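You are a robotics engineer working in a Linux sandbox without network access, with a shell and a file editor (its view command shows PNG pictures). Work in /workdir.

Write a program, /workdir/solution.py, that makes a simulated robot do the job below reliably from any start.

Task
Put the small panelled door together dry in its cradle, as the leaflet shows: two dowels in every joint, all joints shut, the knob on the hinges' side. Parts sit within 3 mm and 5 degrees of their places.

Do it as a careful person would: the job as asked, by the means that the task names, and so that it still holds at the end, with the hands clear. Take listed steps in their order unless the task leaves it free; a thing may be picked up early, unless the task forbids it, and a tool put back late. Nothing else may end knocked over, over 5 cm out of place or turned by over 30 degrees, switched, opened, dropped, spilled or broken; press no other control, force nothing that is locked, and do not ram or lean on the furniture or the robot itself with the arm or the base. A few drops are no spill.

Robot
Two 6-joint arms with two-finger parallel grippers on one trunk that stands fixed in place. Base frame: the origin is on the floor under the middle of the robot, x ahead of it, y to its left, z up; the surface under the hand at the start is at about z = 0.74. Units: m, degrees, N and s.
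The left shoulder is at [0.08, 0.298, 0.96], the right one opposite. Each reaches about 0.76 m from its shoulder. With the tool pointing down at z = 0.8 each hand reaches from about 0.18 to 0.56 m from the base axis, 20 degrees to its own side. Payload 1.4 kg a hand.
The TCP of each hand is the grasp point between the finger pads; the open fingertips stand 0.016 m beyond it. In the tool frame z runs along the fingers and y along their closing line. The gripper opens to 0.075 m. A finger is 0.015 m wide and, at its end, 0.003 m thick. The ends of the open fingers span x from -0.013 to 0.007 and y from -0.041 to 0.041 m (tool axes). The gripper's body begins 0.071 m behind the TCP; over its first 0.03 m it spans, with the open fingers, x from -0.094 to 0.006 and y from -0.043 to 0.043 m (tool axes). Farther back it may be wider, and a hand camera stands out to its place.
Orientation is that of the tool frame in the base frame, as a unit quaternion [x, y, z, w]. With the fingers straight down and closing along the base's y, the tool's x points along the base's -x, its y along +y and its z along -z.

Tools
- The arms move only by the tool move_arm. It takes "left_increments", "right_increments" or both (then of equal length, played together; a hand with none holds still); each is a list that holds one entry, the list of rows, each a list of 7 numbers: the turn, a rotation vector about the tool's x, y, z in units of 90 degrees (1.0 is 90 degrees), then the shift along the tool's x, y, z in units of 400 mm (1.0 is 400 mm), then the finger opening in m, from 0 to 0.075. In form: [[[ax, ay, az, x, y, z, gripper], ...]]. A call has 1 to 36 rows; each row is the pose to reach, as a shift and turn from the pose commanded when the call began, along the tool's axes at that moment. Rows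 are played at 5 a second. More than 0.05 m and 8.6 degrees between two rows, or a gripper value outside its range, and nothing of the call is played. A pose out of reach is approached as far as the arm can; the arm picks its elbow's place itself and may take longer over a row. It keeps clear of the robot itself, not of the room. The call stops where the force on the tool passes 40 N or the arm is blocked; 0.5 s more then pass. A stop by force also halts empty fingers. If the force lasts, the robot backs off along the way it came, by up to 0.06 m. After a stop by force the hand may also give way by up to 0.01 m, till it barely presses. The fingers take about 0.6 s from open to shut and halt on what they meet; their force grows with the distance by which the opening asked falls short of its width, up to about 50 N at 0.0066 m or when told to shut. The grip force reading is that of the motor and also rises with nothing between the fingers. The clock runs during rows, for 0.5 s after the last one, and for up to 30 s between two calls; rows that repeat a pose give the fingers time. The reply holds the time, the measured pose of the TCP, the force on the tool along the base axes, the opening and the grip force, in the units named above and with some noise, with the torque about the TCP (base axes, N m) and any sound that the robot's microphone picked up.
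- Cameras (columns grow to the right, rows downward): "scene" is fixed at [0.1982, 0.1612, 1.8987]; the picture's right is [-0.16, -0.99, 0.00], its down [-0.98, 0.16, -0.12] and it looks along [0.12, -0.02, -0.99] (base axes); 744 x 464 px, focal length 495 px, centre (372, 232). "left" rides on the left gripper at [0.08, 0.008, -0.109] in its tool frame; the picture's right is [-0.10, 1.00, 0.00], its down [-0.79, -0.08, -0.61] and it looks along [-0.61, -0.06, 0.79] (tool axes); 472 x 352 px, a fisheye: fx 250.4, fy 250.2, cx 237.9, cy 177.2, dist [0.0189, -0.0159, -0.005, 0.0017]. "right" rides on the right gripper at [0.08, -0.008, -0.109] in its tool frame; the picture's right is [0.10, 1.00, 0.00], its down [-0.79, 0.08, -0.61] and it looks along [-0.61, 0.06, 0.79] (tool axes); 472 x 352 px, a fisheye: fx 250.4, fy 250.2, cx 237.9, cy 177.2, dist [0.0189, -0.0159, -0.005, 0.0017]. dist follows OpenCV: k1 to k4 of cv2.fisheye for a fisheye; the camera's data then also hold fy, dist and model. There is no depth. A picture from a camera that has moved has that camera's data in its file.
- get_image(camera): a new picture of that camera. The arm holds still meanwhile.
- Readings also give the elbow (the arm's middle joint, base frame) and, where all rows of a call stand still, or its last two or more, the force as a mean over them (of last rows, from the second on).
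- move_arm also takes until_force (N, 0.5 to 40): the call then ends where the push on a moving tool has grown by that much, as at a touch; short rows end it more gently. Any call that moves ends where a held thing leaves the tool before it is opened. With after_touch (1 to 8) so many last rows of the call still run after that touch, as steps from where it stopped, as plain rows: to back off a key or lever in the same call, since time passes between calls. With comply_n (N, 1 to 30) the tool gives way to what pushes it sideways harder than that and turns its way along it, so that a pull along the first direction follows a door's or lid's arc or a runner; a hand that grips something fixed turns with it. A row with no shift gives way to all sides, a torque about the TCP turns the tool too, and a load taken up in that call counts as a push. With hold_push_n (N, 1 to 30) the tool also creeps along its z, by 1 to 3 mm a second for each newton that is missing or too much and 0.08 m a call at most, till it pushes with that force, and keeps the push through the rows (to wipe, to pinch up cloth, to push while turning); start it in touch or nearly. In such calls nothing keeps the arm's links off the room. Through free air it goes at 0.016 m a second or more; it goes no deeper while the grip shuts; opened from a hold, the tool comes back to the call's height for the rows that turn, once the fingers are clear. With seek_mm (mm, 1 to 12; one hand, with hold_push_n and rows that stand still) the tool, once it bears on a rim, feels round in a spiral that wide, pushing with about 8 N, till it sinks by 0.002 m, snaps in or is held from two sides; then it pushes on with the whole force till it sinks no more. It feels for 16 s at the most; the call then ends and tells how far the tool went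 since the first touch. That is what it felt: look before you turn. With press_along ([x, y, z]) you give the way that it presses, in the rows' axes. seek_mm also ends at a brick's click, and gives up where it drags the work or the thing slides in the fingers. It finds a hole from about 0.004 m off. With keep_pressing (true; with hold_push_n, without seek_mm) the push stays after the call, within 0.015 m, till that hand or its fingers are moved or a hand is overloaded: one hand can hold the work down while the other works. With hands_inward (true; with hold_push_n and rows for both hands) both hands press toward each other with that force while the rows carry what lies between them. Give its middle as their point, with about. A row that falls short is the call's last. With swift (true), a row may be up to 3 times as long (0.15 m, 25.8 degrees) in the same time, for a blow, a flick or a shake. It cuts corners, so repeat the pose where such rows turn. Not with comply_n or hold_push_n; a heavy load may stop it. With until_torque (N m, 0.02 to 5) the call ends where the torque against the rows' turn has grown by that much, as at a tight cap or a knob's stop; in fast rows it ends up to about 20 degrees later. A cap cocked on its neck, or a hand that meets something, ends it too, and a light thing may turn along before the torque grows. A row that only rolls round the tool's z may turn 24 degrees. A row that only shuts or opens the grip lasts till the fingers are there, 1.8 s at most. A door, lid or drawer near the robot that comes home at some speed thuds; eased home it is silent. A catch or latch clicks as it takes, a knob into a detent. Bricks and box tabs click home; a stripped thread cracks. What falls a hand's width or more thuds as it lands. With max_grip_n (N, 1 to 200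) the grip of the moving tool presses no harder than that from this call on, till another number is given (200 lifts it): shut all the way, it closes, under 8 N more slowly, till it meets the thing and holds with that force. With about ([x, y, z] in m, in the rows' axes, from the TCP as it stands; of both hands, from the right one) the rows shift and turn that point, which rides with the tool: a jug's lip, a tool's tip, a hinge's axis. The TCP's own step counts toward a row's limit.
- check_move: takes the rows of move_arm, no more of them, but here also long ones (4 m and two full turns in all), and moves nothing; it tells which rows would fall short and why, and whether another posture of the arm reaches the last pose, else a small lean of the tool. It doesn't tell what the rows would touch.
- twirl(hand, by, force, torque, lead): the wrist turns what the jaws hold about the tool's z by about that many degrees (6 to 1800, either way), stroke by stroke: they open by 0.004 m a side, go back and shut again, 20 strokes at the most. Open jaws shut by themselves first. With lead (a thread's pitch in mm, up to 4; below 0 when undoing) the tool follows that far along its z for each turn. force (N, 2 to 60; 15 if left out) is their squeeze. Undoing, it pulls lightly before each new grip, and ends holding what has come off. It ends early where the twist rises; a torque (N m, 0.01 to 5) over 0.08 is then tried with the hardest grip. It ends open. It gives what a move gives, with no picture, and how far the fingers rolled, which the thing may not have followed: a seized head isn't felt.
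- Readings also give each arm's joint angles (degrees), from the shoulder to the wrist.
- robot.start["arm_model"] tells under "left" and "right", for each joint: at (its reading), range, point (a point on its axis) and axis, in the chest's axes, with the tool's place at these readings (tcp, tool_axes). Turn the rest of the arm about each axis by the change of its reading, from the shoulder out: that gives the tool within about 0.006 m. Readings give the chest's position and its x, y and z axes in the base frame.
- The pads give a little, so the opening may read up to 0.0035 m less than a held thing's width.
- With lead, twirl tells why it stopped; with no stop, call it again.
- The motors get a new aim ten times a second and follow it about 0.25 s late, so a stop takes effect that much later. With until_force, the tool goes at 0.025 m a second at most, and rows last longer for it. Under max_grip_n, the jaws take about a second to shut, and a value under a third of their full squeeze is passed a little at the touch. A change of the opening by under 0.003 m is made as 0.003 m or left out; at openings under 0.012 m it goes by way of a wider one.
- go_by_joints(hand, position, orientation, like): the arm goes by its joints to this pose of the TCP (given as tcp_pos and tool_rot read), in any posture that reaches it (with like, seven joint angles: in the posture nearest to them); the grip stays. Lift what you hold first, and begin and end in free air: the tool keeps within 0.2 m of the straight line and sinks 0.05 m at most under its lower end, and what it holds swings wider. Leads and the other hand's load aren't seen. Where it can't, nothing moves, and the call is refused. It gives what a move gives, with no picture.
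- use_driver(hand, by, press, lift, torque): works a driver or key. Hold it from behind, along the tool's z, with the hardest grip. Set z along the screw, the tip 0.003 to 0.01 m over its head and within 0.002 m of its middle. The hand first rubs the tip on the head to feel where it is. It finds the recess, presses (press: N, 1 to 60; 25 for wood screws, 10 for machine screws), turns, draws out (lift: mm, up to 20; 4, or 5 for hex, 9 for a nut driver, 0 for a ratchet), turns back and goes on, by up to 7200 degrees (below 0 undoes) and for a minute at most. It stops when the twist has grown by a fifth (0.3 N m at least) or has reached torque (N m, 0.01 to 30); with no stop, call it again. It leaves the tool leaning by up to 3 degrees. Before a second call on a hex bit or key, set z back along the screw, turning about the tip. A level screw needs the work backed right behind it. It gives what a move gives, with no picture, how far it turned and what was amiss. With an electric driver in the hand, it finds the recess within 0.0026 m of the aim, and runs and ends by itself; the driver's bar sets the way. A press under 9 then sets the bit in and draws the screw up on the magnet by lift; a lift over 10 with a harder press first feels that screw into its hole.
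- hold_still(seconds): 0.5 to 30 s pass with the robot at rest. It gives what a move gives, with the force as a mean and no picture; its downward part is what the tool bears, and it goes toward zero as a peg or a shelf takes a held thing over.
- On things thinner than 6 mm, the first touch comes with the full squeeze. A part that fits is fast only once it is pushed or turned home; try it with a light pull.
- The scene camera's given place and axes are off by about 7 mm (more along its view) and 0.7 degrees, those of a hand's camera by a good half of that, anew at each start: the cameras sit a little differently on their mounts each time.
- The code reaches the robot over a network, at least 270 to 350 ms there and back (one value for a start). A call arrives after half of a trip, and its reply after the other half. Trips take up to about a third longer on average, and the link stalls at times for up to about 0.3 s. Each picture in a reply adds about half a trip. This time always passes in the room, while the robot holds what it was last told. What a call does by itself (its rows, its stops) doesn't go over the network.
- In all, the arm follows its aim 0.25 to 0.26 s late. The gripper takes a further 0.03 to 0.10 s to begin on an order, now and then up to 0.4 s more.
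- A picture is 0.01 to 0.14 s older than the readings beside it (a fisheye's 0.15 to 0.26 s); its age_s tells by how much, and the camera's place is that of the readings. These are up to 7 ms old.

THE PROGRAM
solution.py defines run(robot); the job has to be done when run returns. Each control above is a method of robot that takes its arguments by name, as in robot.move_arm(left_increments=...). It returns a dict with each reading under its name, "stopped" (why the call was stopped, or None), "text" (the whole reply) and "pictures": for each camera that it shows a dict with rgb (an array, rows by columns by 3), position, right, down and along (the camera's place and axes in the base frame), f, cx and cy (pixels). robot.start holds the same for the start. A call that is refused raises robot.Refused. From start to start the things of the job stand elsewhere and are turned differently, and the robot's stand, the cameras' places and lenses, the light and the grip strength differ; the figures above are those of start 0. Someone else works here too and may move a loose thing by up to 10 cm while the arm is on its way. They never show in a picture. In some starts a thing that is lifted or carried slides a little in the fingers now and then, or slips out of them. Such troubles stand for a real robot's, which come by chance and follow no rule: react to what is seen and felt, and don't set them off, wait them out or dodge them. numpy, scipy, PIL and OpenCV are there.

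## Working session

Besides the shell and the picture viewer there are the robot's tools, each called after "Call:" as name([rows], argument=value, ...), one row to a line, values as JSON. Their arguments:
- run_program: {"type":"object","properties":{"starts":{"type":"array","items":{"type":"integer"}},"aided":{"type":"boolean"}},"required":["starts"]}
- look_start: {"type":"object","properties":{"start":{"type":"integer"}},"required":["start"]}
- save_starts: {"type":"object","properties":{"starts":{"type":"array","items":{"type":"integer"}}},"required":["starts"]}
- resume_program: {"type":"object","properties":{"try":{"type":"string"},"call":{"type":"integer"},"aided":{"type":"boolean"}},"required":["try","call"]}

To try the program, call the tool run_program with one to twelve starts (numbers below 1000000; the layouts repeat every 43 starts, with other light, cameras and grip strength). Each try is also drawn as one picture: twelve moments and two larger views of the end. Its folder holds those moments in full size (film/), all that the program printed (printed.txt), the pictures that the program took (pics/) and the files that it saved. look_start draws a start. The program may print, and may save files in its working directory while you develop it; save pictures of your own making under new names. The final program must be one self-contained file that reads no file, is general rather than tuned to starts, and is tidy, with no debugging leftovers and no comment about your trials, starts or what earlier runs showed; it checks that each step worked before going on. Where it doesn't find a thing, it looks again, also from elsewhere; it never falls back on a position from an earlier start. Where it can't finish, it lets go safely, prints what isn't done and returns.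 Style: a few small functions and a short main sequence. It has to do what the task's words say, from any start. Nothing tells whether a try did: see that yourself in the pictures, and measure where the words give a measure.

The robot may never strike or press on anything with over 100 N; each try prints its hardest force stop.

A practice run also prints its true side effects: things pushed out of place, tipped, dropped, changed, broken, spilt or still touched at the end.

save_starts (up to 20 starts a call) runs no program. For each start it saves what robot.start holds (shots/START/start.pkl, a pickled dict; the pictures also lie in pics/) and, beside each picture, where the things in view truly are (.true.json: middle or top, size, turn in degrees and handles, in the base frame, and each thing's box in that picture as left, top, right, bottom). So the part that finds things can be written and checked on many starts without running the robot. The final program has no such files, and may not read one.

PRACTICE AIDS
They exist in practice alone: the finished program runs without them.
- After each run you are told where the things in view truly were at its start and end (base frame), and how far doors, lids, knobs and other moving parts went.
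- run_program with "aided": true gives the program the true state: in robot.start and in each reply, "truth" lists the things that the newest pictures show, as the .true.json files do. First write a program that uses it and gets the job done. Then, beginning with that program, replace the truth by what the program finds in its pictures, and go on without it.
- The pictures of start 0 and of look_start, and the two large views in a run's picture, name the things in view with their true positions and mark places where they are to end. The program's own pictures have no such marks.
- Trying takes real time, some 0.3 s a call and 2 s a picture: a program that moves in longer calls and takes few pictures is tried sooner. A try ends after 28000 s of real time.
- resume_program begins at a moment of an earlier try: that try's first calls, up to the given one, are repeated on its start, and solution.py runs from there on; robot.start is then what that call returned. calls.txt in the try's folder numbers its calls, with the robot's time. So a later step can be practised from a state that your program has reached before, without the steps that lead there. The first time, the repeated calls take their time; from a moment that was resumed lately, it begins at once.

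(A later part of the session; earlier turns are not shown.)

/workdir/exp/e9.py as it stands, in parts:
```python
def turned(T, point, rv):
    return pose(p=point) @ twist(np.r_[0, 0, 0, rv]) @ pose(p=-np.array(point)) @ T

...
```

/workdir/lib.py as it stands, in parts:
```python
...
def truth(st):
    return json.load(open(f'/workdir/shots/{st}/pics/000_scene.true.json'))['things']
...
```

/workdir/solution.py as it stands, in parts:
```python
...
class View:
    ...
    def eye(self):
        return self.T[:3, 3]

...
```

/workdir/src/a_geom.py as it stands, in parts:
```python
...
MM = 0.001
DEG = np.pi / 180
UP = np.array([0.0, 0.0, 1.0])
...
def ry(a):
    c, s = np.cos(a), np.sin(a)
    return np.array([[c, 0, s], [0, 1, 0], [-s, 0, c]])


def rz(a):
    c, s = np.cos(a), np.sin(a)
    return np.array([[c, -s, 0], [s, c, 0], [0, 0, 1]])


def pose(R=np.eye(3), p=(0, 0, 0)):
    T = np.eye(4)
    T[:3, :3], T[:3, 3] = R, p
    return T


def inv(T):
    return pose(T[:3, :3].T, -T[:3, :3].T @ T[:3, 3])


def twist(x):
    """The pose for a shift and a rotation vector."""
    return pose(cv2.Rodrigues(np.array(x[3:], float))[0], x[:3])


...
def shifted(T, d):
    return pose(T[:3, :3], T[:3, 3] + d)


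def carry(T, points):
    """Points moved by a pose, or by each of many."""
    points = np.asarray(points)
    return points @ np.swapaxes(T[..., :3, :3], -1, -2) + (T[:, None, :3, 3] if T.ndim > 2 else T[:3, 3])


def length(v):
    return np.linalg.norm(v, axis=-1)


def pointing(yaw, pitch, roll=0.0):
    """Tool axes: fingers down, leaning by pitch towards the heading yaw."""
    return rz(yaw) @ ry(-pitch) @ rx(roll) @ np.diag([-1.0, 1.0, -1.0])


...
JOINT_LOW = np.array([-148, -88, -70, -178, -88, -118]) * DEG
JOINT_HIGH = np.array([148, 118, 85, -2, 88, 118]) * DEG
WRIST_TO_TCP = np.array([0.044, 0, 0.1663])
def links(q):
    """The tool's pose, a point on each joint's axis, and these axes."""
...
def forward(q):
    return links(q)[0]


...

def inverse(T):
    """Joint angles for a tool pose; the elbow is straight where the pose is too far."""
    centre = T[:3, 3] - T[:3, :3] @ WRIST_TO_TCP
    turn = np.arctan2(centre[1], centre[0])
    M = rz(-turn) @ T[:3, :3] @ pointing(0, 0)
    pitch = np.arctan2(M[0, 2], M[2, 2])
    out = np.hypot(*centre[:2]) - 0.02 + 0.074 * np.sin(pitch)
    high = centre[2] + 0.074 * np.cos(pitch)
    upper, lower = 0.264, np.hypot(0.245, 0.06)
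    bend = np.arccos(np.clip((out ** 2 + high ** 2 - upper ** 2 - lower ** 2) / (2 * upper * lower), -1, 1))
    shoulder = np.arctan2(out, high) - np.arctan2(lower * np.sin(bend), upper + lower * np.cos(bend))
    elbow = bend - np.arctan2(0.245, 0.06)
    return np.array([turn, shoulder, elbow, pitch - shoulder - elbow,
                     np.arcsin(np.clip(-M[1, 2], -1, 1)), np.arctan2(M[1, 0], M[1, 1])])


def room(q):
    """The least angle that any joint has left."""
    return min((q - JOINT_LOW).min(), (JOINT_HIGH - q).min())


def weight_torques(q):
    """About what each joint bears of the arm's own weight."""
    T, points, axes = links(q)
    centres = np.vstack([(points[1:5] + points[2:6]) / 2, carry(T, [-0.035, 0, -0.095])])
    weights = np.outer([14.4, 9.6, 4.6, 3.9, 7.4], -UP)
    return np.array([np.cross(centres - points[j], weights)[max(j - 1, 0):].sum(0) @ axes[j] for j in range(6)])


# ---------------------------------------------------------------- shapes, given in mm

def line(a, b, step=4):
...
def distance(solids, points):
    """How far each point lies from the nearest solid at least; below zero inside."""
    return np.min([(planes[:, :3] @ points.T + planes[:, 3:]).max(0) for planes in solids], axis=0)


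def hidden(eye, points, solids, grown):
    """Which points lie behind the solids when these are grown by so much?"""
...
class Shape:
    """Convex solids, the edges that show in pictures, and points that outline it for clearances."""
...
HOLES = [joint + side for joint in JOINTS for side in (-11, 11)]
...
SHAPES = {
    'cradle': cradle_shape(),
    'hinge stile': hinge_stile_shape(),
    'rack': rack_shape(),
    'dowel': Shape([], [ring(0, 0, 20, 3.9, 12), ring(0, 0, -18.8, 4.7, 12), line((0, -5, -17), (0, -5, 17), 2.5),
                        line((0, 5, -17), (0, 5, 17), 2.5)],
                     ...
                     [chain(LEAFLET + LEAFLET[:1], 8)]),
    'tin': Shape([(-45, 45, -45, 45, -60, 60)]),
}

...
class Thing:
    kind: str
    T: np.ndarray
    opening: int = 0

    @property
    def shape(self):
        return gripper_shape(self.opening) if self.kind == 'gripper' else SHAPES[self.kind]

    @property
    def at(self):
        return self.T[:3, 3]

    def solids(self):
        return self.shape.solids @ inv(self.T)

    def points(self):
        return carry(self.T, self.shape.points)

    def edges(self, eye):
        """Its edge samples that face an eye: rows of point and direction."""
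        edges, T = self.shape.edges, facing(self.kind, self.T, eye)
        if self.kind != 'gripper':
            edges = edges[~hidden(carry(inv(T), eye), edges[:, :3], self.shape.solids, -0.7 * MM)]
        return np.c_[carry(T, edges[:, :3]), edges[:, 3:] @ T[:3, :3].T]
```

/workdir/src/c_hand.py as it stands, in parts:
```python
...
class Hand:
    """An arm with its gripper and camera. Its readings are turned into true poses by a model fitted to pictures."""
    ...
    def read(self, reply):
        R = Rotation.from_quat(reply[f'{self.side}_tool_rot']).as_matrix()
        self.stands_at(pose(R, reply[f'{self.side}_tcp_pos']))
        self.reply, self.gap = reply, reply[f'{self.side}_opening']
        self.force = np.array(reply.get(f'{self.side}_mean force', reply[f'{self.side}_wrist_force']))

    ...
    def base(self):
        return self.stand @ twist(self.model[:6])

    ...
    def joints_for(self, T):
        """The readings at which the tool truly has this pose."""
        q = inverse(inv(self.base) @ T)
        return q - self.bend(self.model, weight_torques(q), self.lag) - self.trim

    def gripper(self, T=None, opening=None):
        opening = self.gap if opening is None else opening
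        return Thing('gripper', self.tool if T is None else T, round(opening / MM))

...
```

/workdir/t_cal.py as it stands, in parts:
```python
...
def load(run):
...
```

```bash
cd /workdir; cat > t8.py <<'E'
from lib import *
B=pickle.load(open('benches.pkl','rb'))
print(sorted(set(range(43))-set(B)))
rows=sorted((round(b[0,3],2),round(b[1,3],2),k) for k,b in B.items())
for x,y,k in rows:
    out=[]
    for yy in (-62.5,62.5):
      for pmax in (25,40,55):
        best=(0,)
        for sg in (1,-1):
            foot=pose(ry(-0.8*DEG),(0.06,0.3*sg,0.96))
            for yaw in (90,-90):
                for p in range(-35,pmax+1,5):
                    zs=[z for z in range(130,330,10) if room(inverse(inv(foot)@pose(pointing(yaw*DEG,p*DEG),(x,y+yy*MM,.74+z*MM))))>2*DEG]
                    if zs and zs[0]<=140: best=max(best,(zs[-1],'LR'[sg<0],yaw,p))
        out.append('%3d%s%+3d/%+3d'%best if best[0] else '-'*11)
    print('%2d %.2f %5.2f'%(k,x,y),*out)
E
OMP_NUM_THREADS=1 python t8.py
```

```text
[15, 24, 29, 35]
19 0.38  0.02 320R-90/-35 320R+90/+40 320R+90/+55 320L+90/-20 320R+90/+40 320R+90/+55
 2 0.38  0.08 310L-90/+25 320R+90/+40 320R+90/+55 320L+90/-20 320L+90/-20 320R+90/+55
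21 0.39  0.04 300R+90/+25 320R+90/+40 320R+90/+55 320L+90/-20 320L+90/-20 320R+90/+55
20 0.39  0.10 320L+90/-35 320R+90/+40 320R+90/+55 320L+90/-25 320L+90/-25 320R+90/+55
34 0.39  0.11 320L+90/-25 320R+90/+40 320R+90/+55 320L+90/-30 320L+90/-30 320R+90/+55
30 0.39  0.17 320L+90/-20 320L+90/-20 320R+90/+55 290L+90/-15 290L+90/-15 290L+90/-15
42 0.40  0.01 320R-90/-20 320R+90/+40 320R+90/+55 320L+90/-20 320R+90/+40 320R+90/+55
 8 0.40  0.13 320L+90/-20 320R+90/+40 320R+90/+55 310L+90/-25 310L+90/-25 310R+90/+55
37 0.40  0.13 320L+90/-20 320R+90/+40 320R+90/+55 310L+90/-25 310L+90/-25 310R+90/+55
41 0.41  0.02 320R-90/-20 320R+90/+40 320R+90/+55 320L+90/-20 320L+90/-20 320R+90/+55
17 0.41  0.07 290L-90/+25 320R+90/+40 320R+90/+55 320L+90/-25 320L+90/-25 320R+90/+55
12 0.44  0.11 320L+90/-25 320L+90/-25 320R+90/+55 310L+90/-35 310L+90/-35 310L+90/-35
 6 0.44  0.12 320L+90/-25 320L+90/-25 320R+90/+55 310L+90/-35 310L+90/-35 310L+90/-35
 4 0.44  0.13 320L+90/-25 320L+90/-25 320R+90/+55 300L+90/-30 300L+90/-30 300L+90/-30
10 0.44  0.19 320L+90/-30 320L+90/-30 320R+90/+55 270L+90/-15 270L+90/-15 270L+90/-15
39 0.45  0.02 320R-90/-30 320R+90/+40 320R+90/+55 320L+90/-30 320L+90/-30 320R+90/+55
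33 0.45  0.07 250L-90/+25 310R+90/+40 320R+90/+55 320L+90/-35 320L+90/-35 320L+90/-35
25 0.45  0.09 320L+90/-30 320L+90/-30 320R+90/+55 310L+90/-30 310L+90/-30 320L-90/+55
31 0.45  0.13 320L+90/-30 320L+90/-30 320R+90/+55 300L+90/-35 300L+90/-35 300L+90/-35
 7 0.48  0.08 320L+90/-35 320L+90/-35 320R+90/+55 300L+90/-35 300L+90/-35 310L-90/+55
40 0.49 -0.02 310R-90/-35 310R-90/-35 320R+90/+55 320L+90/-35 320L+90/-35 320L+90/-35
13 0.49  0.06 320R-90/-35 320R-90/-35 320R+90/+55 300L+90/-35 300L+90/-35 310L-90/+55
14 0.49  0.07 320L+90/-35 320L+90/-35 320R+90/+55 300L+90/-35 300L+90/-35 310L-90/+55
27 0.49  0.16 310L+90/-35 310L+90/-35 320L-90/+55 260L+90/-35 260L+90/-35 260L+90/-35
 5 0.49  0.18 300L+90/-35 300L+90/-35 310L-90/+55 240L+90/-15 240L+90/-15 240L+90/-15
22 0.49  0.19 300L+90/-35 300L+90/-35 310L-90/+55 240L+90/-15 240L+90/-15 240L+90/-15
11 0.50  0.07 300L+90/-35 300L+90/-35 320L-90/+55 290L+90/-35 290L+90/-35 300L-90/+55
18 0.50  0.07 300L+90/-35 300L+90/-35 320L-90/+55 290L+90/-35 290L+90/-35 300L-90/+55
23 0.50  0.11 310L+90/-35 310L+90/-35 320L-90/+55 270L+90/-30 270L+90/-30 270L+90/-30
 1 0.50  0.17 300L+90/-35 300L+90/-35 310L-90/+55 240L+90/-20 240L+90/-20 240L+90/-20
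28 0.50  0.18 290L+90/-35 290L+90/-35 310L-90/+55 240L+90/-30 240L+90/-30 240L+90/-30
16 0.51  0.15 290L+90/-35 290L+90/-35 310L-90/+55 240L+90/-25 240L+90/-25 240L+90/-25
 0 0.51  0.22 270L+90/-35 270L+90/-35 270L+90/-35 210L+90/ +5 210L+90/ +5 210L+90/ +5
32 0.55 -0.09 220R-90/-35 220R-90/-35 220R+90/+55 230R-90/-35 230R-90/-35 240R+90/+55
 3 0.55  0.07 220L+90/-35 220L+90/-35 230L-90/+55 230L+90/-35 230L+90/-35 230L+90/-35
26 0.55  0.12 240L+90/-35 240L+90/-35 240L+90/-35 210L+90/-35 210L+90/-35 210L+90/-35
38 0.55  0.12 240L+90/-35 240L+90/-35 240L+90/-35 210L+90/-35 210L+90/-35 210L+90/-35
 9 0.55  0.17 240L+90/-35 240L+90/-35 240L+90/-35 180L+90/-15 180L+90/-15 180L+90/-15
36 0.56  0.13 220L+90/-35 220L+90/-35 220L+90/-35 190L+90/-35 190L+90/-35 190L+90/-35
```

```bash
cd /workdir
python - <<'E'
import cv2,numpy as np,json
ims=[cv2.imread(f'/workdir/shots/{s}/pics/000_scene.png') for s in (15,2,24,19)]
cv2.imwrite('/workdir/v/m.png',np.vstack([np.hstack(ims[:2]),np.hstack(ims[2:])]))
for s in (15,2,24,19): print(json.load(open(f'/workdir/shots/{s}/pics/000_scene.json')))
E
```

```text
{'position': [0.0973, -0.864, 1.1098], 'right': [0.9212, -0.3891, 0.0], 'down': [-0.12, -0.284, -0.9513], 'along': [0.3701, 0.8763, -0.3083], 'f': 637.4, 'cx': 372.0, 'cy': 232.0, 'age_s': 0.096}
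{'position': [0.0604, -0.195, 1.8706], 'right': [0.6296, -0.7769, 0.0], 'down': [-0.7412, -0.6007, -0.2996], 'along': [0.2328, 0.1886, -0.9541], 'f': 541.1, 'cx': 372.0, 'cy': 232.0, 'age_s': 0.034}
{'position': [0.0664, -1.5315, 1.5429], 'right': [0.9784, -0.2067, 0.0], 'down': [-0.0859, -0.4065, -0.9096], 'along': [0.188, 0.8899, -0.4155], 'f': 637.4, 'cx': 372.0, 'cy': 232.0, 'age_s': 0.086}
{'position': [-0.0794, -0.3881, 2.1646], 'right': [0.5595, -0.8288, 0.0], 'down': [-0.7747, -0.523, -0.3556], 'along': [0.2947, 0.1989, -0.9346], 'f': 637.4, 'cx': 372.0, 'cy': 232.0, 'age_s': 0.016}
```

View /workdir/v/m.png

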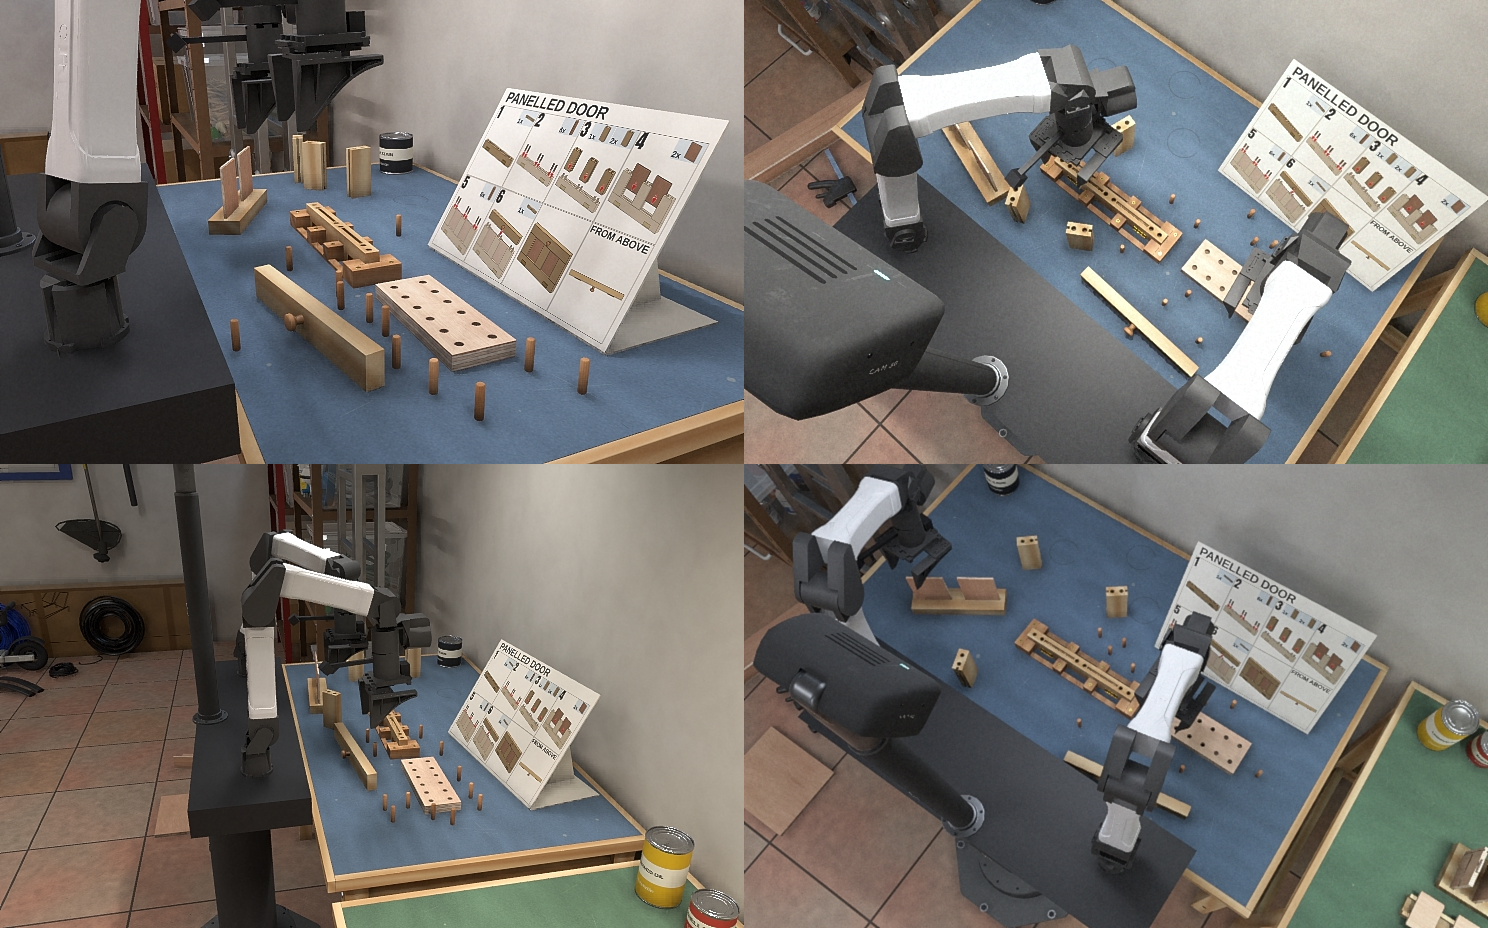

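```bash
cd /workdir; cat > t8.py <<'E'
from lib import *
def ray(s,u,v):
    c=json.load(open(f'shots/{s}/pics/000_scene.json')); d=np.array(c['along'])+np.array(c['right'])*(u-c['cx'])/c['f']+np.array(c['down'])*(v-c['cy'])/c['f']
    return np.array(c['position']),d/length(d)
def tri(*rs):
    A=sum(np.eye(3)-np.outer(d,d) for p,d in rs); b=sum((np.eye(3)-np.outer(d,d))@p for p,d in rs); return np.linalg.solve(A,b)
np.set_printoptions(precision=3)
print(tri(ray(15,235,385),ray(24,310,334),ray(19,1196-744,848-464),ray(0,662,265)))
def onz(r,z): return r[0]+r[1]*(z-r[0][2])/r[1][2]
print(onz(ray(24,188,346),.893), onz(ray(0,680,379),.893),onz(ray(0,262,445),.893))
p,d=ray(24,310,362); print(p+d*(-.43-p[1])/d[1])
E
OMP_NUM_THREADS=1 python t8.py
```

```text
[ 0.161 -0.443  0.843]
[-0.057 -0.546  0.893] [-0.065 -0.412  0.893] [-0.056  0.419  0.893]
[ 0.167 -0.43   0.742]
```

```bash
cd /workdir; python - <<'E'
import json
t=json.load(open('shots/32/pics/000_scene.true.json'))
for x in t['things'][:8]: print(x)
print([k for k in t if k!='things'])
E
python - <<'E'
import re
p='/workdir/src/a_geom.py'; s=open(p).read()
s=s.replace('''def carry(T, points):''','''def turned(T, point, turn):
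    """A pose turned about a point by a rotation vector."""
    return pose(p=point) @ twist(np.r_[0, 0, 0, turn]) @ pose(p=-point) @ T


def carry(T, points):''')
s=s.replace('''    'tin': Shape([(-45, 45, -45, 45, -60, 60)]),
''','''    'trunk': Shape([(-60, 165, -450, 450, 770, 848), (10, 115, 250, 350, 848, 1000), (10, 115, -350, -250, 848, 1000)]),
''')
s=s.replace('''    def solids(self):
        return self.shape.solids @ inv(self.T)

    def points(self):
        return carry(self.T, self.shape.points)
''','''    def solids(self):
        return self.shape.solids @ inv(self.T)

    def points(self):
        return carry(self.T, self.shape.points)

    def foot(self):
        """The point under its middle that is as low as any of it."""
        return np.r_[self.at[:2], self.points()[:, 2].min()]
''')
open(p,'w').write(s)
E
```

```text
{'name': 'knob stile', 'centre': [0.386, -0.221, 0.762], 'size': [0.3, 0.046, 0.045], 'yaw': -93.0, 'tilt': 0, 'foot_top_z': [0.74, 0.785], 'box': [388, 223, 515, 254]}
{'name': 'end rail', 'centre': [0.382, 0.356, 0.795], 'size': [0.05, 0.024, 0.11], 'yaw': -42.0, 'tilt': 0, 'foot_top_z': [0.74, 0.85], 'box': [190, 280, 226, 307]}
{'name': 'twin-grooved rail', 'centre': [0.664, 0.016, 0.795], 'size': [0.05, 0.024, 0.11], 'yaw': -53.0, 'tilt': 0, 'foot_top_z': [0.74, 0.85], 'box': [318, 131, 343, 168]}
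{'name': 'end rail', 'centre': [0.603, 0.371, 0.795], 'size': [0.05, 0.024, 0.11], 'yaw': -161.0, 'tilt': 0, 'foot_top_z': [0.74, 0.85], 'box': [171, 187, 206, 220]}
{'name': 'plywood door panel', 'centre': [0.37, 0.209, 0.806], 'size': [0.086, 0.005, 0.12], 'yaw': -102.0, 'tilt': 0, 'foot_top_z': [0.746, 0.866], 'box': [247, 282, 294, 288]}
{'name': 'plywood door panel', 'centre': [0.345, 0.092, 0.806], 'size': [0.086, 0.005, 0.12], 'yaw': -102.0, 'tilt': 0, 'foot_top_z': [0.746, 0.866]}
{'name': 'fluted dowel', 'centre': [0.467, -0.454, 0.76], 'size': [0.01, 0.01, 0.04], 'yaw': -56.0, 'tilt': 0, 'foot_top_z': [0.74, 0.78], 'box': [531, 188, 540, 196]}
{'name': 'fluted dowel', 'centre': [0.482, -0.202, 0.745], 'size': [0.01, 0.01, 0.04], 'yaw': -89.0, 'tilt': 90, 'foot_top_z': [0.74, 0.75], 'box': [429, 200, 437, 216]}
['time_s']
```

```bash
cd /workdir; python - <<'E'
p='/workdir/src/a_geom.py'; s=open(p).read()
old=s[s.index('def inverse(T):'):s.index('def weight_torques')]
new='''def inverse(T):
    """Joint angles for a tool pose, or for each of many; the elbow is straight where a pose is too far."""
    x, y, z = (T[..., :3, 3] - T[..., :3, :3] @ WRIST_TO_TCP).T
    turn = np.arctan2(y, x)
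    ahead, left, up = np.moveaxis(T[..., :3, :3] * (-1, 1, -1), (-2, -1), (0, 1))
    ahead, left = np.cos(turn) * ahead + np.sin(turn) * left, np.cos(turn) * left - np.sin(turn) * ahead
    pitch = np.arctan2(ahead[2], up[2])
    out, high = np.hypot(x, y) - 0.02 + 0.074 * np.sin(pitch), z + 0.074 * np.cos(pitch)
    upper, lower = 0.264, np.hypot(0.245, 0.06)
    bend = np.arccos(np.clip((out ** 2 + high ** 2 - upper ** 2 - lower ** 2) / (2 * upper * lower), -1, 1))
    shoulder = np.arctan2(out, high) - np.arctan2(lower * np.sin(bend), upper + lower * np.cos(bend))
    elbow = bend - np.arctan2(0.245, 0.06)
    return np.array([turn, shoulder, elbow, pitch - shoulder - elbow,
                     np.arcsin(np.clip(-left[2], -1, 1)), np.arctan2(left[0], left[1])]).T


def room(q):
    """The least angle that any joint has left."""
    return np.minimum(q - JOINT_LOW, JOINT_HIGH - q).min(-1)


'''
s=s.replace(old,new)
old=s[s.index('def weight_torques'):s.index('# ---------------------------------------------------------------- shapes')]
new='''def weight_torques(q):
    """About what each joint bears of the arm's own weight."""
    T, points, axes = links(q)
    centres = np.vstack([(points[1:5] + points[2:6]) / 2, carry(T, [-0.035, 0, -0.095])])
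    weights = np.triu(np.ones((6, 5)), -1) * [14.4, 9.6, 4.6, 3.9, 7.4]
    levers = weights @ centres - weights.sum(1)[:, None] * points
    return levers[:, 0] * axes[:, 1] - levers[:, 1] * axes[:, 0]


'''
s=s.replace(old,new)
open(p,'w').write(s)
E
cp old/src2/a_geom.py /tmp/a_old.py; cat > t8.py <<'E'
from lib import *
def wt(q):
    T, points, axes = links(q)
    centres = np.vstack([(points[1:5] + points[2:6]) / 2, carry(T, [-0.035, 0, -0.095])])
    weights = np.outer([14.4, 9.6, 4.6, 3.9, 7.4], -UP)
    return np.array([np.cross(centres - points[j], weights)[max(j - 1, 0):].sum(0) @ axes[j] for j in range(6)])
r=np.random.default_rng(0); Q=r.uniform([-1,0,-.5,-1.5,-1,-2],[1,1,.5,-.1,1,2],(5,6))
print(abs(inverse(np.array([forward(q) for q in Q]))-Q).max(), abs(inverse(forward(Q[0]))-Q[0]).max(), abs(wt(Q[0])-weight_torques(Q[0])).max())
E
OMP_NUM_THREADS=1 python t8.py
cat > src/f_plan.py <<'E'


# ---------------------------------------------------------------- planning

@dataclass(eq=False)
class Grip:
    """The tool's pose in a thing's frame, the thing's width there, and how unhandy that is."""
    T: np.ndarray
    width: float
    cost: float


def make_grip(point, yaw, pitch, width, cost=0.0, pad=(0, 0, 0)):
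    """The grip that lays a point of the pads on a point of the thing, in mm and degrees."""
    R = pointing(yaw * DEG, pitch * DEG)
    return Grip(pose(R, (point - R @ pad) * MM), width * MM, cost)


GRIPS = {
    'dowel': [make_grip((0, 0, 12), 0, p, 10, abs(p - 20) / 15, (0, 0, 9)) for p in (20, 8, 32, 44, -5, -20)]
    + [make_grip((0, 0, 10), 0, 53, 10, 5, (0, 0, 12.5)), make_grip((0, 0, 12), 0, -46, 10, 6, (3.5, 0, 13.5))]
    + [make_grip((0, 0, z), 0, p, 10, 8, (2, 0, 12.5)) for p in (70, 90, -70) for z in (0, 13)],
    'rail': [make_grip((0, 0, 42), yaw, p, width, abs(p - 15) / 15 + (width < 30), (-3, 0, 0))
             for yaw, width in ((0, 50), (90, 24), (180, 50), (270, 24)) for p in (15, 0, 28, 40, 52, -15, -46)]
    + [make_grip((0, 0, 0), yaw, 90, width, 8, (0, 0, 8)) for yaw, width in ((0, 50), (90, 24), (180, 50), (270, 24))],
    'panel': [make_grip((0, y, 60 - depth), yaw, p, 5, abs(p) / 30 + depth / 30 + abs(y) / 40)
              for yaw in (90, -90) for p in range(-45, 61, 15) for y in (0, -12, 12) for depth in (15, 30, 45, 60)],
    'stile': [make_grip((0, y, 2), yaw, p, 24, abs(p) / 30 + abs(y) / 40)
              for yaw in (90, -90) for p in range(-30, 46, 15) for y in (-32, 32, -62, 62)],
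}
FLIPS = [np.eye(4), pose(ry(np.pi))]
SYMMETRIES = {
    'dowel': np.array([flip @ pose(rz(yaw * DEG)) for flip in FLIPS for yaw in range(0, 360, 15)]),
    'end rail': np.array(FLIPS),
    'middle rail': np.array(FLIPS + [HALF_TURN @ flip for flip in FLIPS]),
    'panel': np.array([np.eye(4), HALF_TURN]),
    'knob stile': np.array([np.eye(4)]),
}
NO_WAY = np.inf, None


class Surroundings:
    """The table and things that a hand has to keep clear of."""

    def __init__(self, things):
        self.parts = [(t.points(), t.solids()) for t in things]
        self.bounds = np.array([(points.min(0), points.max(0)) for points, _ in self.parts])

    def near(self, points, margin):
        near = (points.min(0) - margin < self.bounds[:, 1]) & (self.bounds[:, 0] < points.max(0) + margin)
        return [self.parts[k] for k in np.flatnonzero(near.all(1))]

    def gap(self, thing):
        points, solids = thing.points(), thing.solids()
        gaps = [points[:, 2].min() + 1.5 * MM, 30 * MM]
        for their_points, their_solids in self.near(points, 30 * MM):
            gaps += [distance(their_solids, points).min(), distance(solids, their_points).min()]
        return min(gaps)

    def arm_gap(self, hand, q):
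        """The gap to the wrist and the forearm."""
        _, _, elbow, wrist, centre, _ = carry(hand.base, links(q)[1])
        points = np.vstack([np.linspace(centre, wrist, 3), np.linspace(wrist, elbow, 7)])
        return min([30 * MM] + [distance(solids, points).min() - 42 * MM for _, solids in self.near(points, 70 * MM)])

    def hides(self, point, eye):
        return any(hidden(eye, point[None], solids, 0)[0] for _, solids in self.near(np.array([point, eye]), 0))


def leaning(hand, T, pivot, most):
    """The pose leant about a pivot, to or from the arm's foot, as little as the arm needs; and by how many degrees."""
    axis = np.cross(pivot - hand.base[:3, 3], UP)
    for lean in sorted(range(-most, most + 1), key=abs):
        leant = turned(T, pivot, axis / length(axis) * lean * DEG)
        if room(hand.joints_for(leant)) > 1.5 * DEG:
            return leant, abs(lean)
    return None, np.inf


def approach_cost(hand, T, thing, opening, around, way):
    """How unhandy it is to bring the gripper straight down to a pose at a thing; way is how far that goes."""
    pivot = thing.foot() + way * UP
    top, lean = leaning(hand, shifted(T, (way + 4 * MM) * UP), pivot, 5)
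    if top is None:
        return np.inf
    gap = around.arm_gap(hand, hand.joints_for(T))
    for height in np.linspace(0, way + 20 * MM, 4):
        gap = min(gap, around.gap(hand.gripper(shifted(T, height * UP), opening)))
        if gap < 0.5 * MM:
            return np.inf
    return lean + 8 * MM / gap + 4 * around.hides(pivot + 5 * MM * UP, (top @ hand.camera)[:3, 3])


def best_approach(hand, thing, grip, opening, around, way, limit=np.inf):
    """The cost and tool pose of the handiest way to hold a thing in a grip where it is, if that costs under limit."""
    poses = thing.T @ SYMMETRIES[thing.kind] @ grip.T
    q = inverse(inv(hand.base) @ poses) - hand.model[6:12]
    costs = 6 * DEG / room(q).clip(1e-6) + (q[:, 4] ** 2 + 0.4 * q[:, 5] ** 2) + 20 * poses[:, 2, 1] ** 2
    costs[(room(q) < 2 * DEG) | (poses[:, 2, 2] > -0.4) | (abs(poses[:, 2, 1]) > 0.4)] = np.inf
    best = limit, None
    for k in np.argsort(costs):
        if costs[k] >= best[0]:
            break
        cost = costs[k] + approach_cost(hand, poses[k], thing, opening, around, way)
        best = min(best, (cost, poses[k]), key=lambda pair: pair[0])
    return NO_WAY if best[1] is None else best


@dataclass
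class Move:
    """A hand takes a thing in a grip and brings it to a pose."""
    cost: float = np.inf
    hand: Hand = None
    thing: Thing = None
    grip: Grip = None
    start: np.ndarray = None
    end: np.ndarray = None


WAY_IN = {'dowel': 20 * MM, 'rail': 20 * MM, 'panel': 116 * MM, 'stile': 20 * MM}
WAY_OUT = {'dowel': 20 * MM, 'rail': 20 * MM, 'panel': 30 * MM, 'stile': 20 * MM}


class Planner:
    """Plans moves among things as they now stand."""

    def __init__(self, hands, things):
        self.hands, self.things = hands, things
        self.around = lru_cache(None)(lambda moved: Surroundings([t for t in things if t is not moved]))
        self.take, self.put = lru_cache(None)(self.take), lru_cache(None)(self.put)

    def take(self, hand, thing, grip):
        return best_approach(hand, thing, grip, grip.width + 10 * MM, self.around(thing), WAY_OUT[thing.family])

    def put(self, hand, goal, grip, moved):
        return best_approach(hand, goal, grip, max(grip.width + 6 * MM, 13 * MM), self.around(moved), WAY_IN[goal.family])

    def ease(self, thing):
        """The least cost of taking a thing."""
        return min(self.take(hand, thing, grip)[0] + grip.cost for hand in self.hands for grip in GRIPS[thing.family][:6])

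    def direct(self, thing, goal, limit=np.inf):
        """The handiest move of a thing to a goal."""
        best = Move()
        for grip, hand in product(sorted(GRIPS[thing.family], key=lambda grip: grip.cost), self.hands):
            if grip.cost + 1 > min(best.cost, limit):
                break
            put, end = self.put(hand, goal, grip, None)
            take, start = self.take(hand, thing, grip) if grip.cost + put < best.cost else NO_WAY
            if grip.cost + put + take < best.cost:
                best = Move(grip.cost + put + take, hand, thing, grip, start, end)
        return best
E
python - <<'E'
p='/workdir/src/a_geom.py'; s=open(p).read()
s=s.replace('''    @property
    def at(self):''','''    @property
    def family(self):
        return self.kind.split()[-1]

    @property
    def at(self):''')
open(p,'w').write(s)
E
cat > t9.py <<'E'
from lib import *
B=pickle.load(open('benches.pkl','rb'))
class Rb: pass
def hands_for(st,bench):
    rb=Rb(); rb.start=pickle.load(open(f'shots/{st}/start.pkl','rb')); H=[Hand(rb,s) for s in ('left','right')]
    for h in H: h.stand=inv(bench)@h.foot
    return H
def things_for(st,bench):
    out=[]
    for x in truth(st):
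        kind={'fluted dowel':'dowel','twin-grooved rail':'middle rail','plywood door panel':'panel'}.get(x['name'],x['name'])
        if kind not in SHAPES: continue
        R=rz((x['yaw']-90)*DEG)@ry(x['tilt']*DEG) if kind!='dowel' else rz(x['yaw']*DEG)@ry(x['tilt']*DEG)
        T=inv(bench)@pose(R,x['centre']); out.append(Thing(kind,T))
    return out
def at(kind,y,z,R=np.eye(3)): return Thing(kind,pose(R,(0,y*MM,z*MM)))
D1=[at('dowel',y,45) for y in HOLES]; D2=[at('dowel',y,155) for y in HOLES]
RL=[at('middle rail',0,100),at('end rail',-125,100),at('end rail',125,100,rz(np.pi))]
PN=[at('panel',y,99) for y in (-62.5,62.5)]; KS=at('knob stile',0,177.5)
def desc(m):
    if m.hand is None: return '   ---      '
    G=m.grip.T; return '%s%4.1f p%+3.0f d%2.0f'%(m.hand.side[0].upper(),m.cost,np.arctan2(G[2,0]*-1,-G[2,2])/DEG,m.thing.shape.points[:,2].max()/MM-G[2,3]/MM)
if __name__=='__main__':
  for x,y,st in sorted((round(b[0,3],2),round(b[1,3],2),k) for k,b in B.items()):
    bench=pose(p=(*B[st][:2,3],.74)); H=hands_for(st,bench); T=things_for(st,bench); t=time.time()
    fixed=[*CRADLE,Thing('trunk',inv(bench))]
    big=[k for k in T if k.kind!='dowel']; o=[]
    P=Planner(H,fixed+big+D1)
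    for g in RL: o+=[min((P.direct(k,g) for k in big if k.kind==g.kind),key=lambda m:m.cost)]
    o+=[max((min((P.direct(k,g) for g in RL if k.kind==g.kind),key=lambda m:m.cost) for k in big if 'rail' in k.kind),key=lambda m:m.cost)]
    big=[k for k in big if 'rail' not in k.kind]; P=Planner(H,fixed+big+RL)
    pp=[k for k in big if k.kind=='panel']
    o+=min(([P.direct(a,PN[0]),P.direct(b,PN[1])] for a,b in (pp,pp[::-1])),key=lambda l:min(l[0].cost,99)+min(l[1].cost,99))
    ks=[k for k in big if k.kind=='knob stile'][0]
    if (ks.T[0,0]>0)==(st in (3,5,11,12,14,30,37,39)): ks.T=ks.T@HALF_TURN
    o+=[Planner(H,fixed+[ks]+RL+PN+D2).direct(ks,KS)]
    print('%2d %.2f %5.2f'%(st,x,y),'|'.join(map(desc,o[1:])),'%.0fs'%(time.time()-t),flush=True)
E
OMP_NUM_THREADS=1 python t9.py
```

```text
6.661338147750939e-16 2.220446049250313e-16 3.552713678800501e-15
19 0.38  0.02 R 2.3 p+28 d14|L 1.2 p+15 d14|R 3.0 p+40 d15|L 4.3 p+30 d15|L 3.2 p+15 d15|R12.9 p+30 d20 1s
 2 0.38  0.08 L 2.1 p+15 d14|L 1.1 p+15 d14|L 2.0 p+15 d14|L 2.9 p+15 d15|L 3.1 p -0 d15|L 4.9 p -0 d20 1s
21 0.39  0.04 L 3.3 p+15 d14|L 1.3 p+15 d14|L 1.6 p+15 d14|L 4.4 p+15 d30|L 3.6 p+15 d15|   ---       1s
20 0.39  0.10 L 1.6 p+15 d14|L 0.8 p+15 d14|L 2.0 p+15 d14|L 2.9 p+15 d15|L 3.2 p -0 d15|   ---       1s
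34 0.39  0.11 L 2.0 p+15 d14|L 2.6 p+15 d14|L 2.7 p -0 d13|L 3.2 p+15 d15|L 3.4 p -0 d15|   ---       1s
30 0.39  0.17 L 1.9 p+15 d14|L 0.9 p+15 d14|L 1.9 p+15 d14|L 2.9 p+15 d15|L 3.2 p -0 d15|L 4.4 p -0 d20 1s
42 0.40  0.01 L 2.4 p+28 d14|L 1.7 p+15 d14|L 2.4 p+28 d14|R 2.9 p+15 d15|L 3.7 p+15 d15|L 3.7 p -0 d20 1s
 8 0.40  0.13 L 1.1 p+15 d14|L 3.5 p+15 d14|L 4.0 p+40 d15|L 2.9 p+15 d15|L 3.1 p -0 d15|L 3.6 p -0 d20 0s
37 0.40  0.13 L 2.5 p+15 d14|L 0.8 p+15 d14|L 2.0 p+15 d14|L 2.9 p+15 d15|L 3.0 p -0 d15|   ---       0s
41 0.41  0.02 R 0.9 p+15 d14|L 2.0 p+15 d14|   ---      |L 4.2 p+30 d15|L 3.9 p+15 d15|L 5.9 p+30 d20 1s
17 0.41  0.07 L 2.1 p+15 d14|L 2.8 p+15 d14|L 3.5 p+28 d14|L 4.4 p+30 d15|L 3.3 p+15 d15|L 3.5 p -0 d20 1s
12 0.44  0.11 L 2.5 p+15 d14|L 1.3 p+15 d14|L 4.4 p+40 d15|L 3.9 p+30 d15|L 3.1 p+15 d15|L 5.2 p -0 d20 1s
 6 0.44  0.12 L 1.3 p+15 d14|L 2.5 p+28 d14|L 2.5 p+28 d14|L 4.3 p+15 d30|L 4.1 p+15 d15|L 3.6 p -0 d20 1s
 4 0.44  0.13 L 2.4 p+15 d14|L 0.9 p+15 d14|L 2.6 p+15 d14|L 4.4 p+30 d15|L 3.5 p+15 d15|L 3.9 p -0 d20 1s
10 0.44  0.19 L 1.9 p+28 d14|L 0.9 p+15 d14|L 1.9 p+28 d14|L 3.3 p+15 d15|L 3.7 p -0 d15|L 3.7 p -0 d20 1s
39 0.45  0.02 L 3.0 p+40 d15|L 3.8 p+15 d14|L 4.3 p+40 d15|R 4.5 p+45 d15|L 4.4 p+15 d30|L 6.6 p -0 d20 1s
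33 0.45  0.07 L 5.4 p+28 d14|L 2.4 p+15 d14|L 4.5 p+15 d14|L 4.7 p+30 d15|L 4.5 p+15 d30|L 4.0 p -0 d20 1s
25 0.45  0.09    ---      |L 3.8 p+28 d14|   ---      |L 3.6 p+30 d15|L 3.2 p+15 d15|L 4.2 p -0 d20 1s
31 0.45  0.13 L 3.4 p+15 d14|L 0.9 p+15 d14|L 3.6 p+15 d14|R 4.3 p+45 d15|L 3.5 p+15 d15|L 3.7 p -0 d20 1s
 7 0.48  0.08 L 2.9 p+40 d15|   ---      |L 3.1 p+40 d15|L 6.1 p+30 d30|L 4.5 p+30 d15|L 4.6 p+15 d20 1s
40 0.49 -0.02 L 5.8 p+52 d15|L 2.8 p+15 d14|R 4.5 p+40 d15|R 4.2 p+30 d30|L 6.4 p+30 d15|L 5.5 p+30 d20 1s
13 0.49  0.06 L 3.7 p+28 d14|L 1.7 p+15 d14|L 3.7 p+28 d14|R 6.0 p+45 d15|L 5.9 p+30 d15|L 4.6 p+15 d20 1s
14 0.49  0.07    ---      |L 1.1 p+15 d14|L 3.9 p+28 d14|R 4.5 p+45 d15|L 6.2 p+30 d15|   ---       1s
27 0.49  0.16 L 3.7 p+28 d14|L 4.2 p+28 d14|L 4.2 p+28 d14|L 6.0 p+30 d30|L 5.9 p+15 d45|L 4.2 p -0 d20 1s
 5 0.49  0.18 L 3.2 p+15 d14|L 1.4 p+15 d14|L 2.2 p+28 d14|L 5.4 p+30 d30|L 5.8 p+15 d45|L 4.4 p -0 d20 1s
22 0.49  0.19 L 1.0 p+15 d14|L 3.9 p+15 d14|L 3.9 p+28 d14|L 5.8 p+30 d30|L 6.8 p+15 d45|L 4.2 p -0 d20 1s
11 0.50  0.07 R 3.9 p+52 d15|L 5.0 p+28 d14|L 4.1 p+28 d14|L 6.7 p+45 d15|L 6.6 p+30 d15|L 5.0 p -0 d20 1s
18 0.50  0.07 R 3.6 p+40 d15|L 1.3 p+15 d14|L 2.1 p+28 d14|R 6.2 p+60 d15|L 6.8 p+30 d15|L 4.6 p+15 d20 1s
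23 0.50  0.11 L 3.2 p+28 d14|L 1.3 p+15 d14|L 3.2 p+28 d14|R 5.8 p+60 d15|L 7.7 p+15 d45|L 4.9 p+15 d20 1s
 1 0.50  0.17 L 6.5 p-15 d12|L 1.3 p+15 d14|L 3.4 p+28 d14|L 6.0 p+30 d30|L 7.1 p+15 d45|L 4.1 p -0 d20 1s
28 0.50  0.18 L 2.7 p+15 d14|L 2.3 p+15 d14|L 4.2 p+52 d15|L 6.0 p+30 d30|L 7.5 p+15 d45|L 4.4 p -0 d20 1s
16 0.51  0.15 L 3.1 p+28 d14|L 1.9 p+15 d14|L 2.4 p+15 d14|L 5.9 p+45 d15|L 8.4 p+15 d30|L 4.9 p+15 d20 1s
 0 0.51  0.22 L 1.5 p+15 d14|L 0.8 p+15 d14|L 1.5 p+15 d14|L 7.2 p+30 d45|L 9.0 p+15 d45|L 4.4 p -0 d20 1s
32 0.55 -0.09    ---      |L 2.2 p+28 d14|   ---      |R 8.8 p+60 d15|   ---      |R 6.4 p-30 d20 1s
 3 0.55  0.07 L 7.2 p+52 d15|L 0.9 p+15 d14|L 3.9 p+52 d15|   ---      |L 8.0 p+60 d15|R 9.3 p-30 d20 1s
26 0.55  0.12 L 5.7 p+52 d15|L 1.8 p+15 d14|L 4.5 p -0 d13|   ---      |L11.7 p+30 d45|L 6.4 p+45 d20 1s
38 0.55  0.12    ---      |L 1.1 p+15 d14|   ---      |   ---      |L11.2 p+45 d30|L 6.6 p+45 d20 1s
 9 0.55  0.17    ---      |   ---      |   ---      |L12.0 p+45 d15|   ---      |L 7.1 p+45 d20 1s
36 0.56  0.13 L 2.9 p+40 d15|L 9.1 p+40 d15|L 9.1 p+40 d15|R11.1 p+60 d15|   ---      |L 8.0 p+45 d20 1s
```

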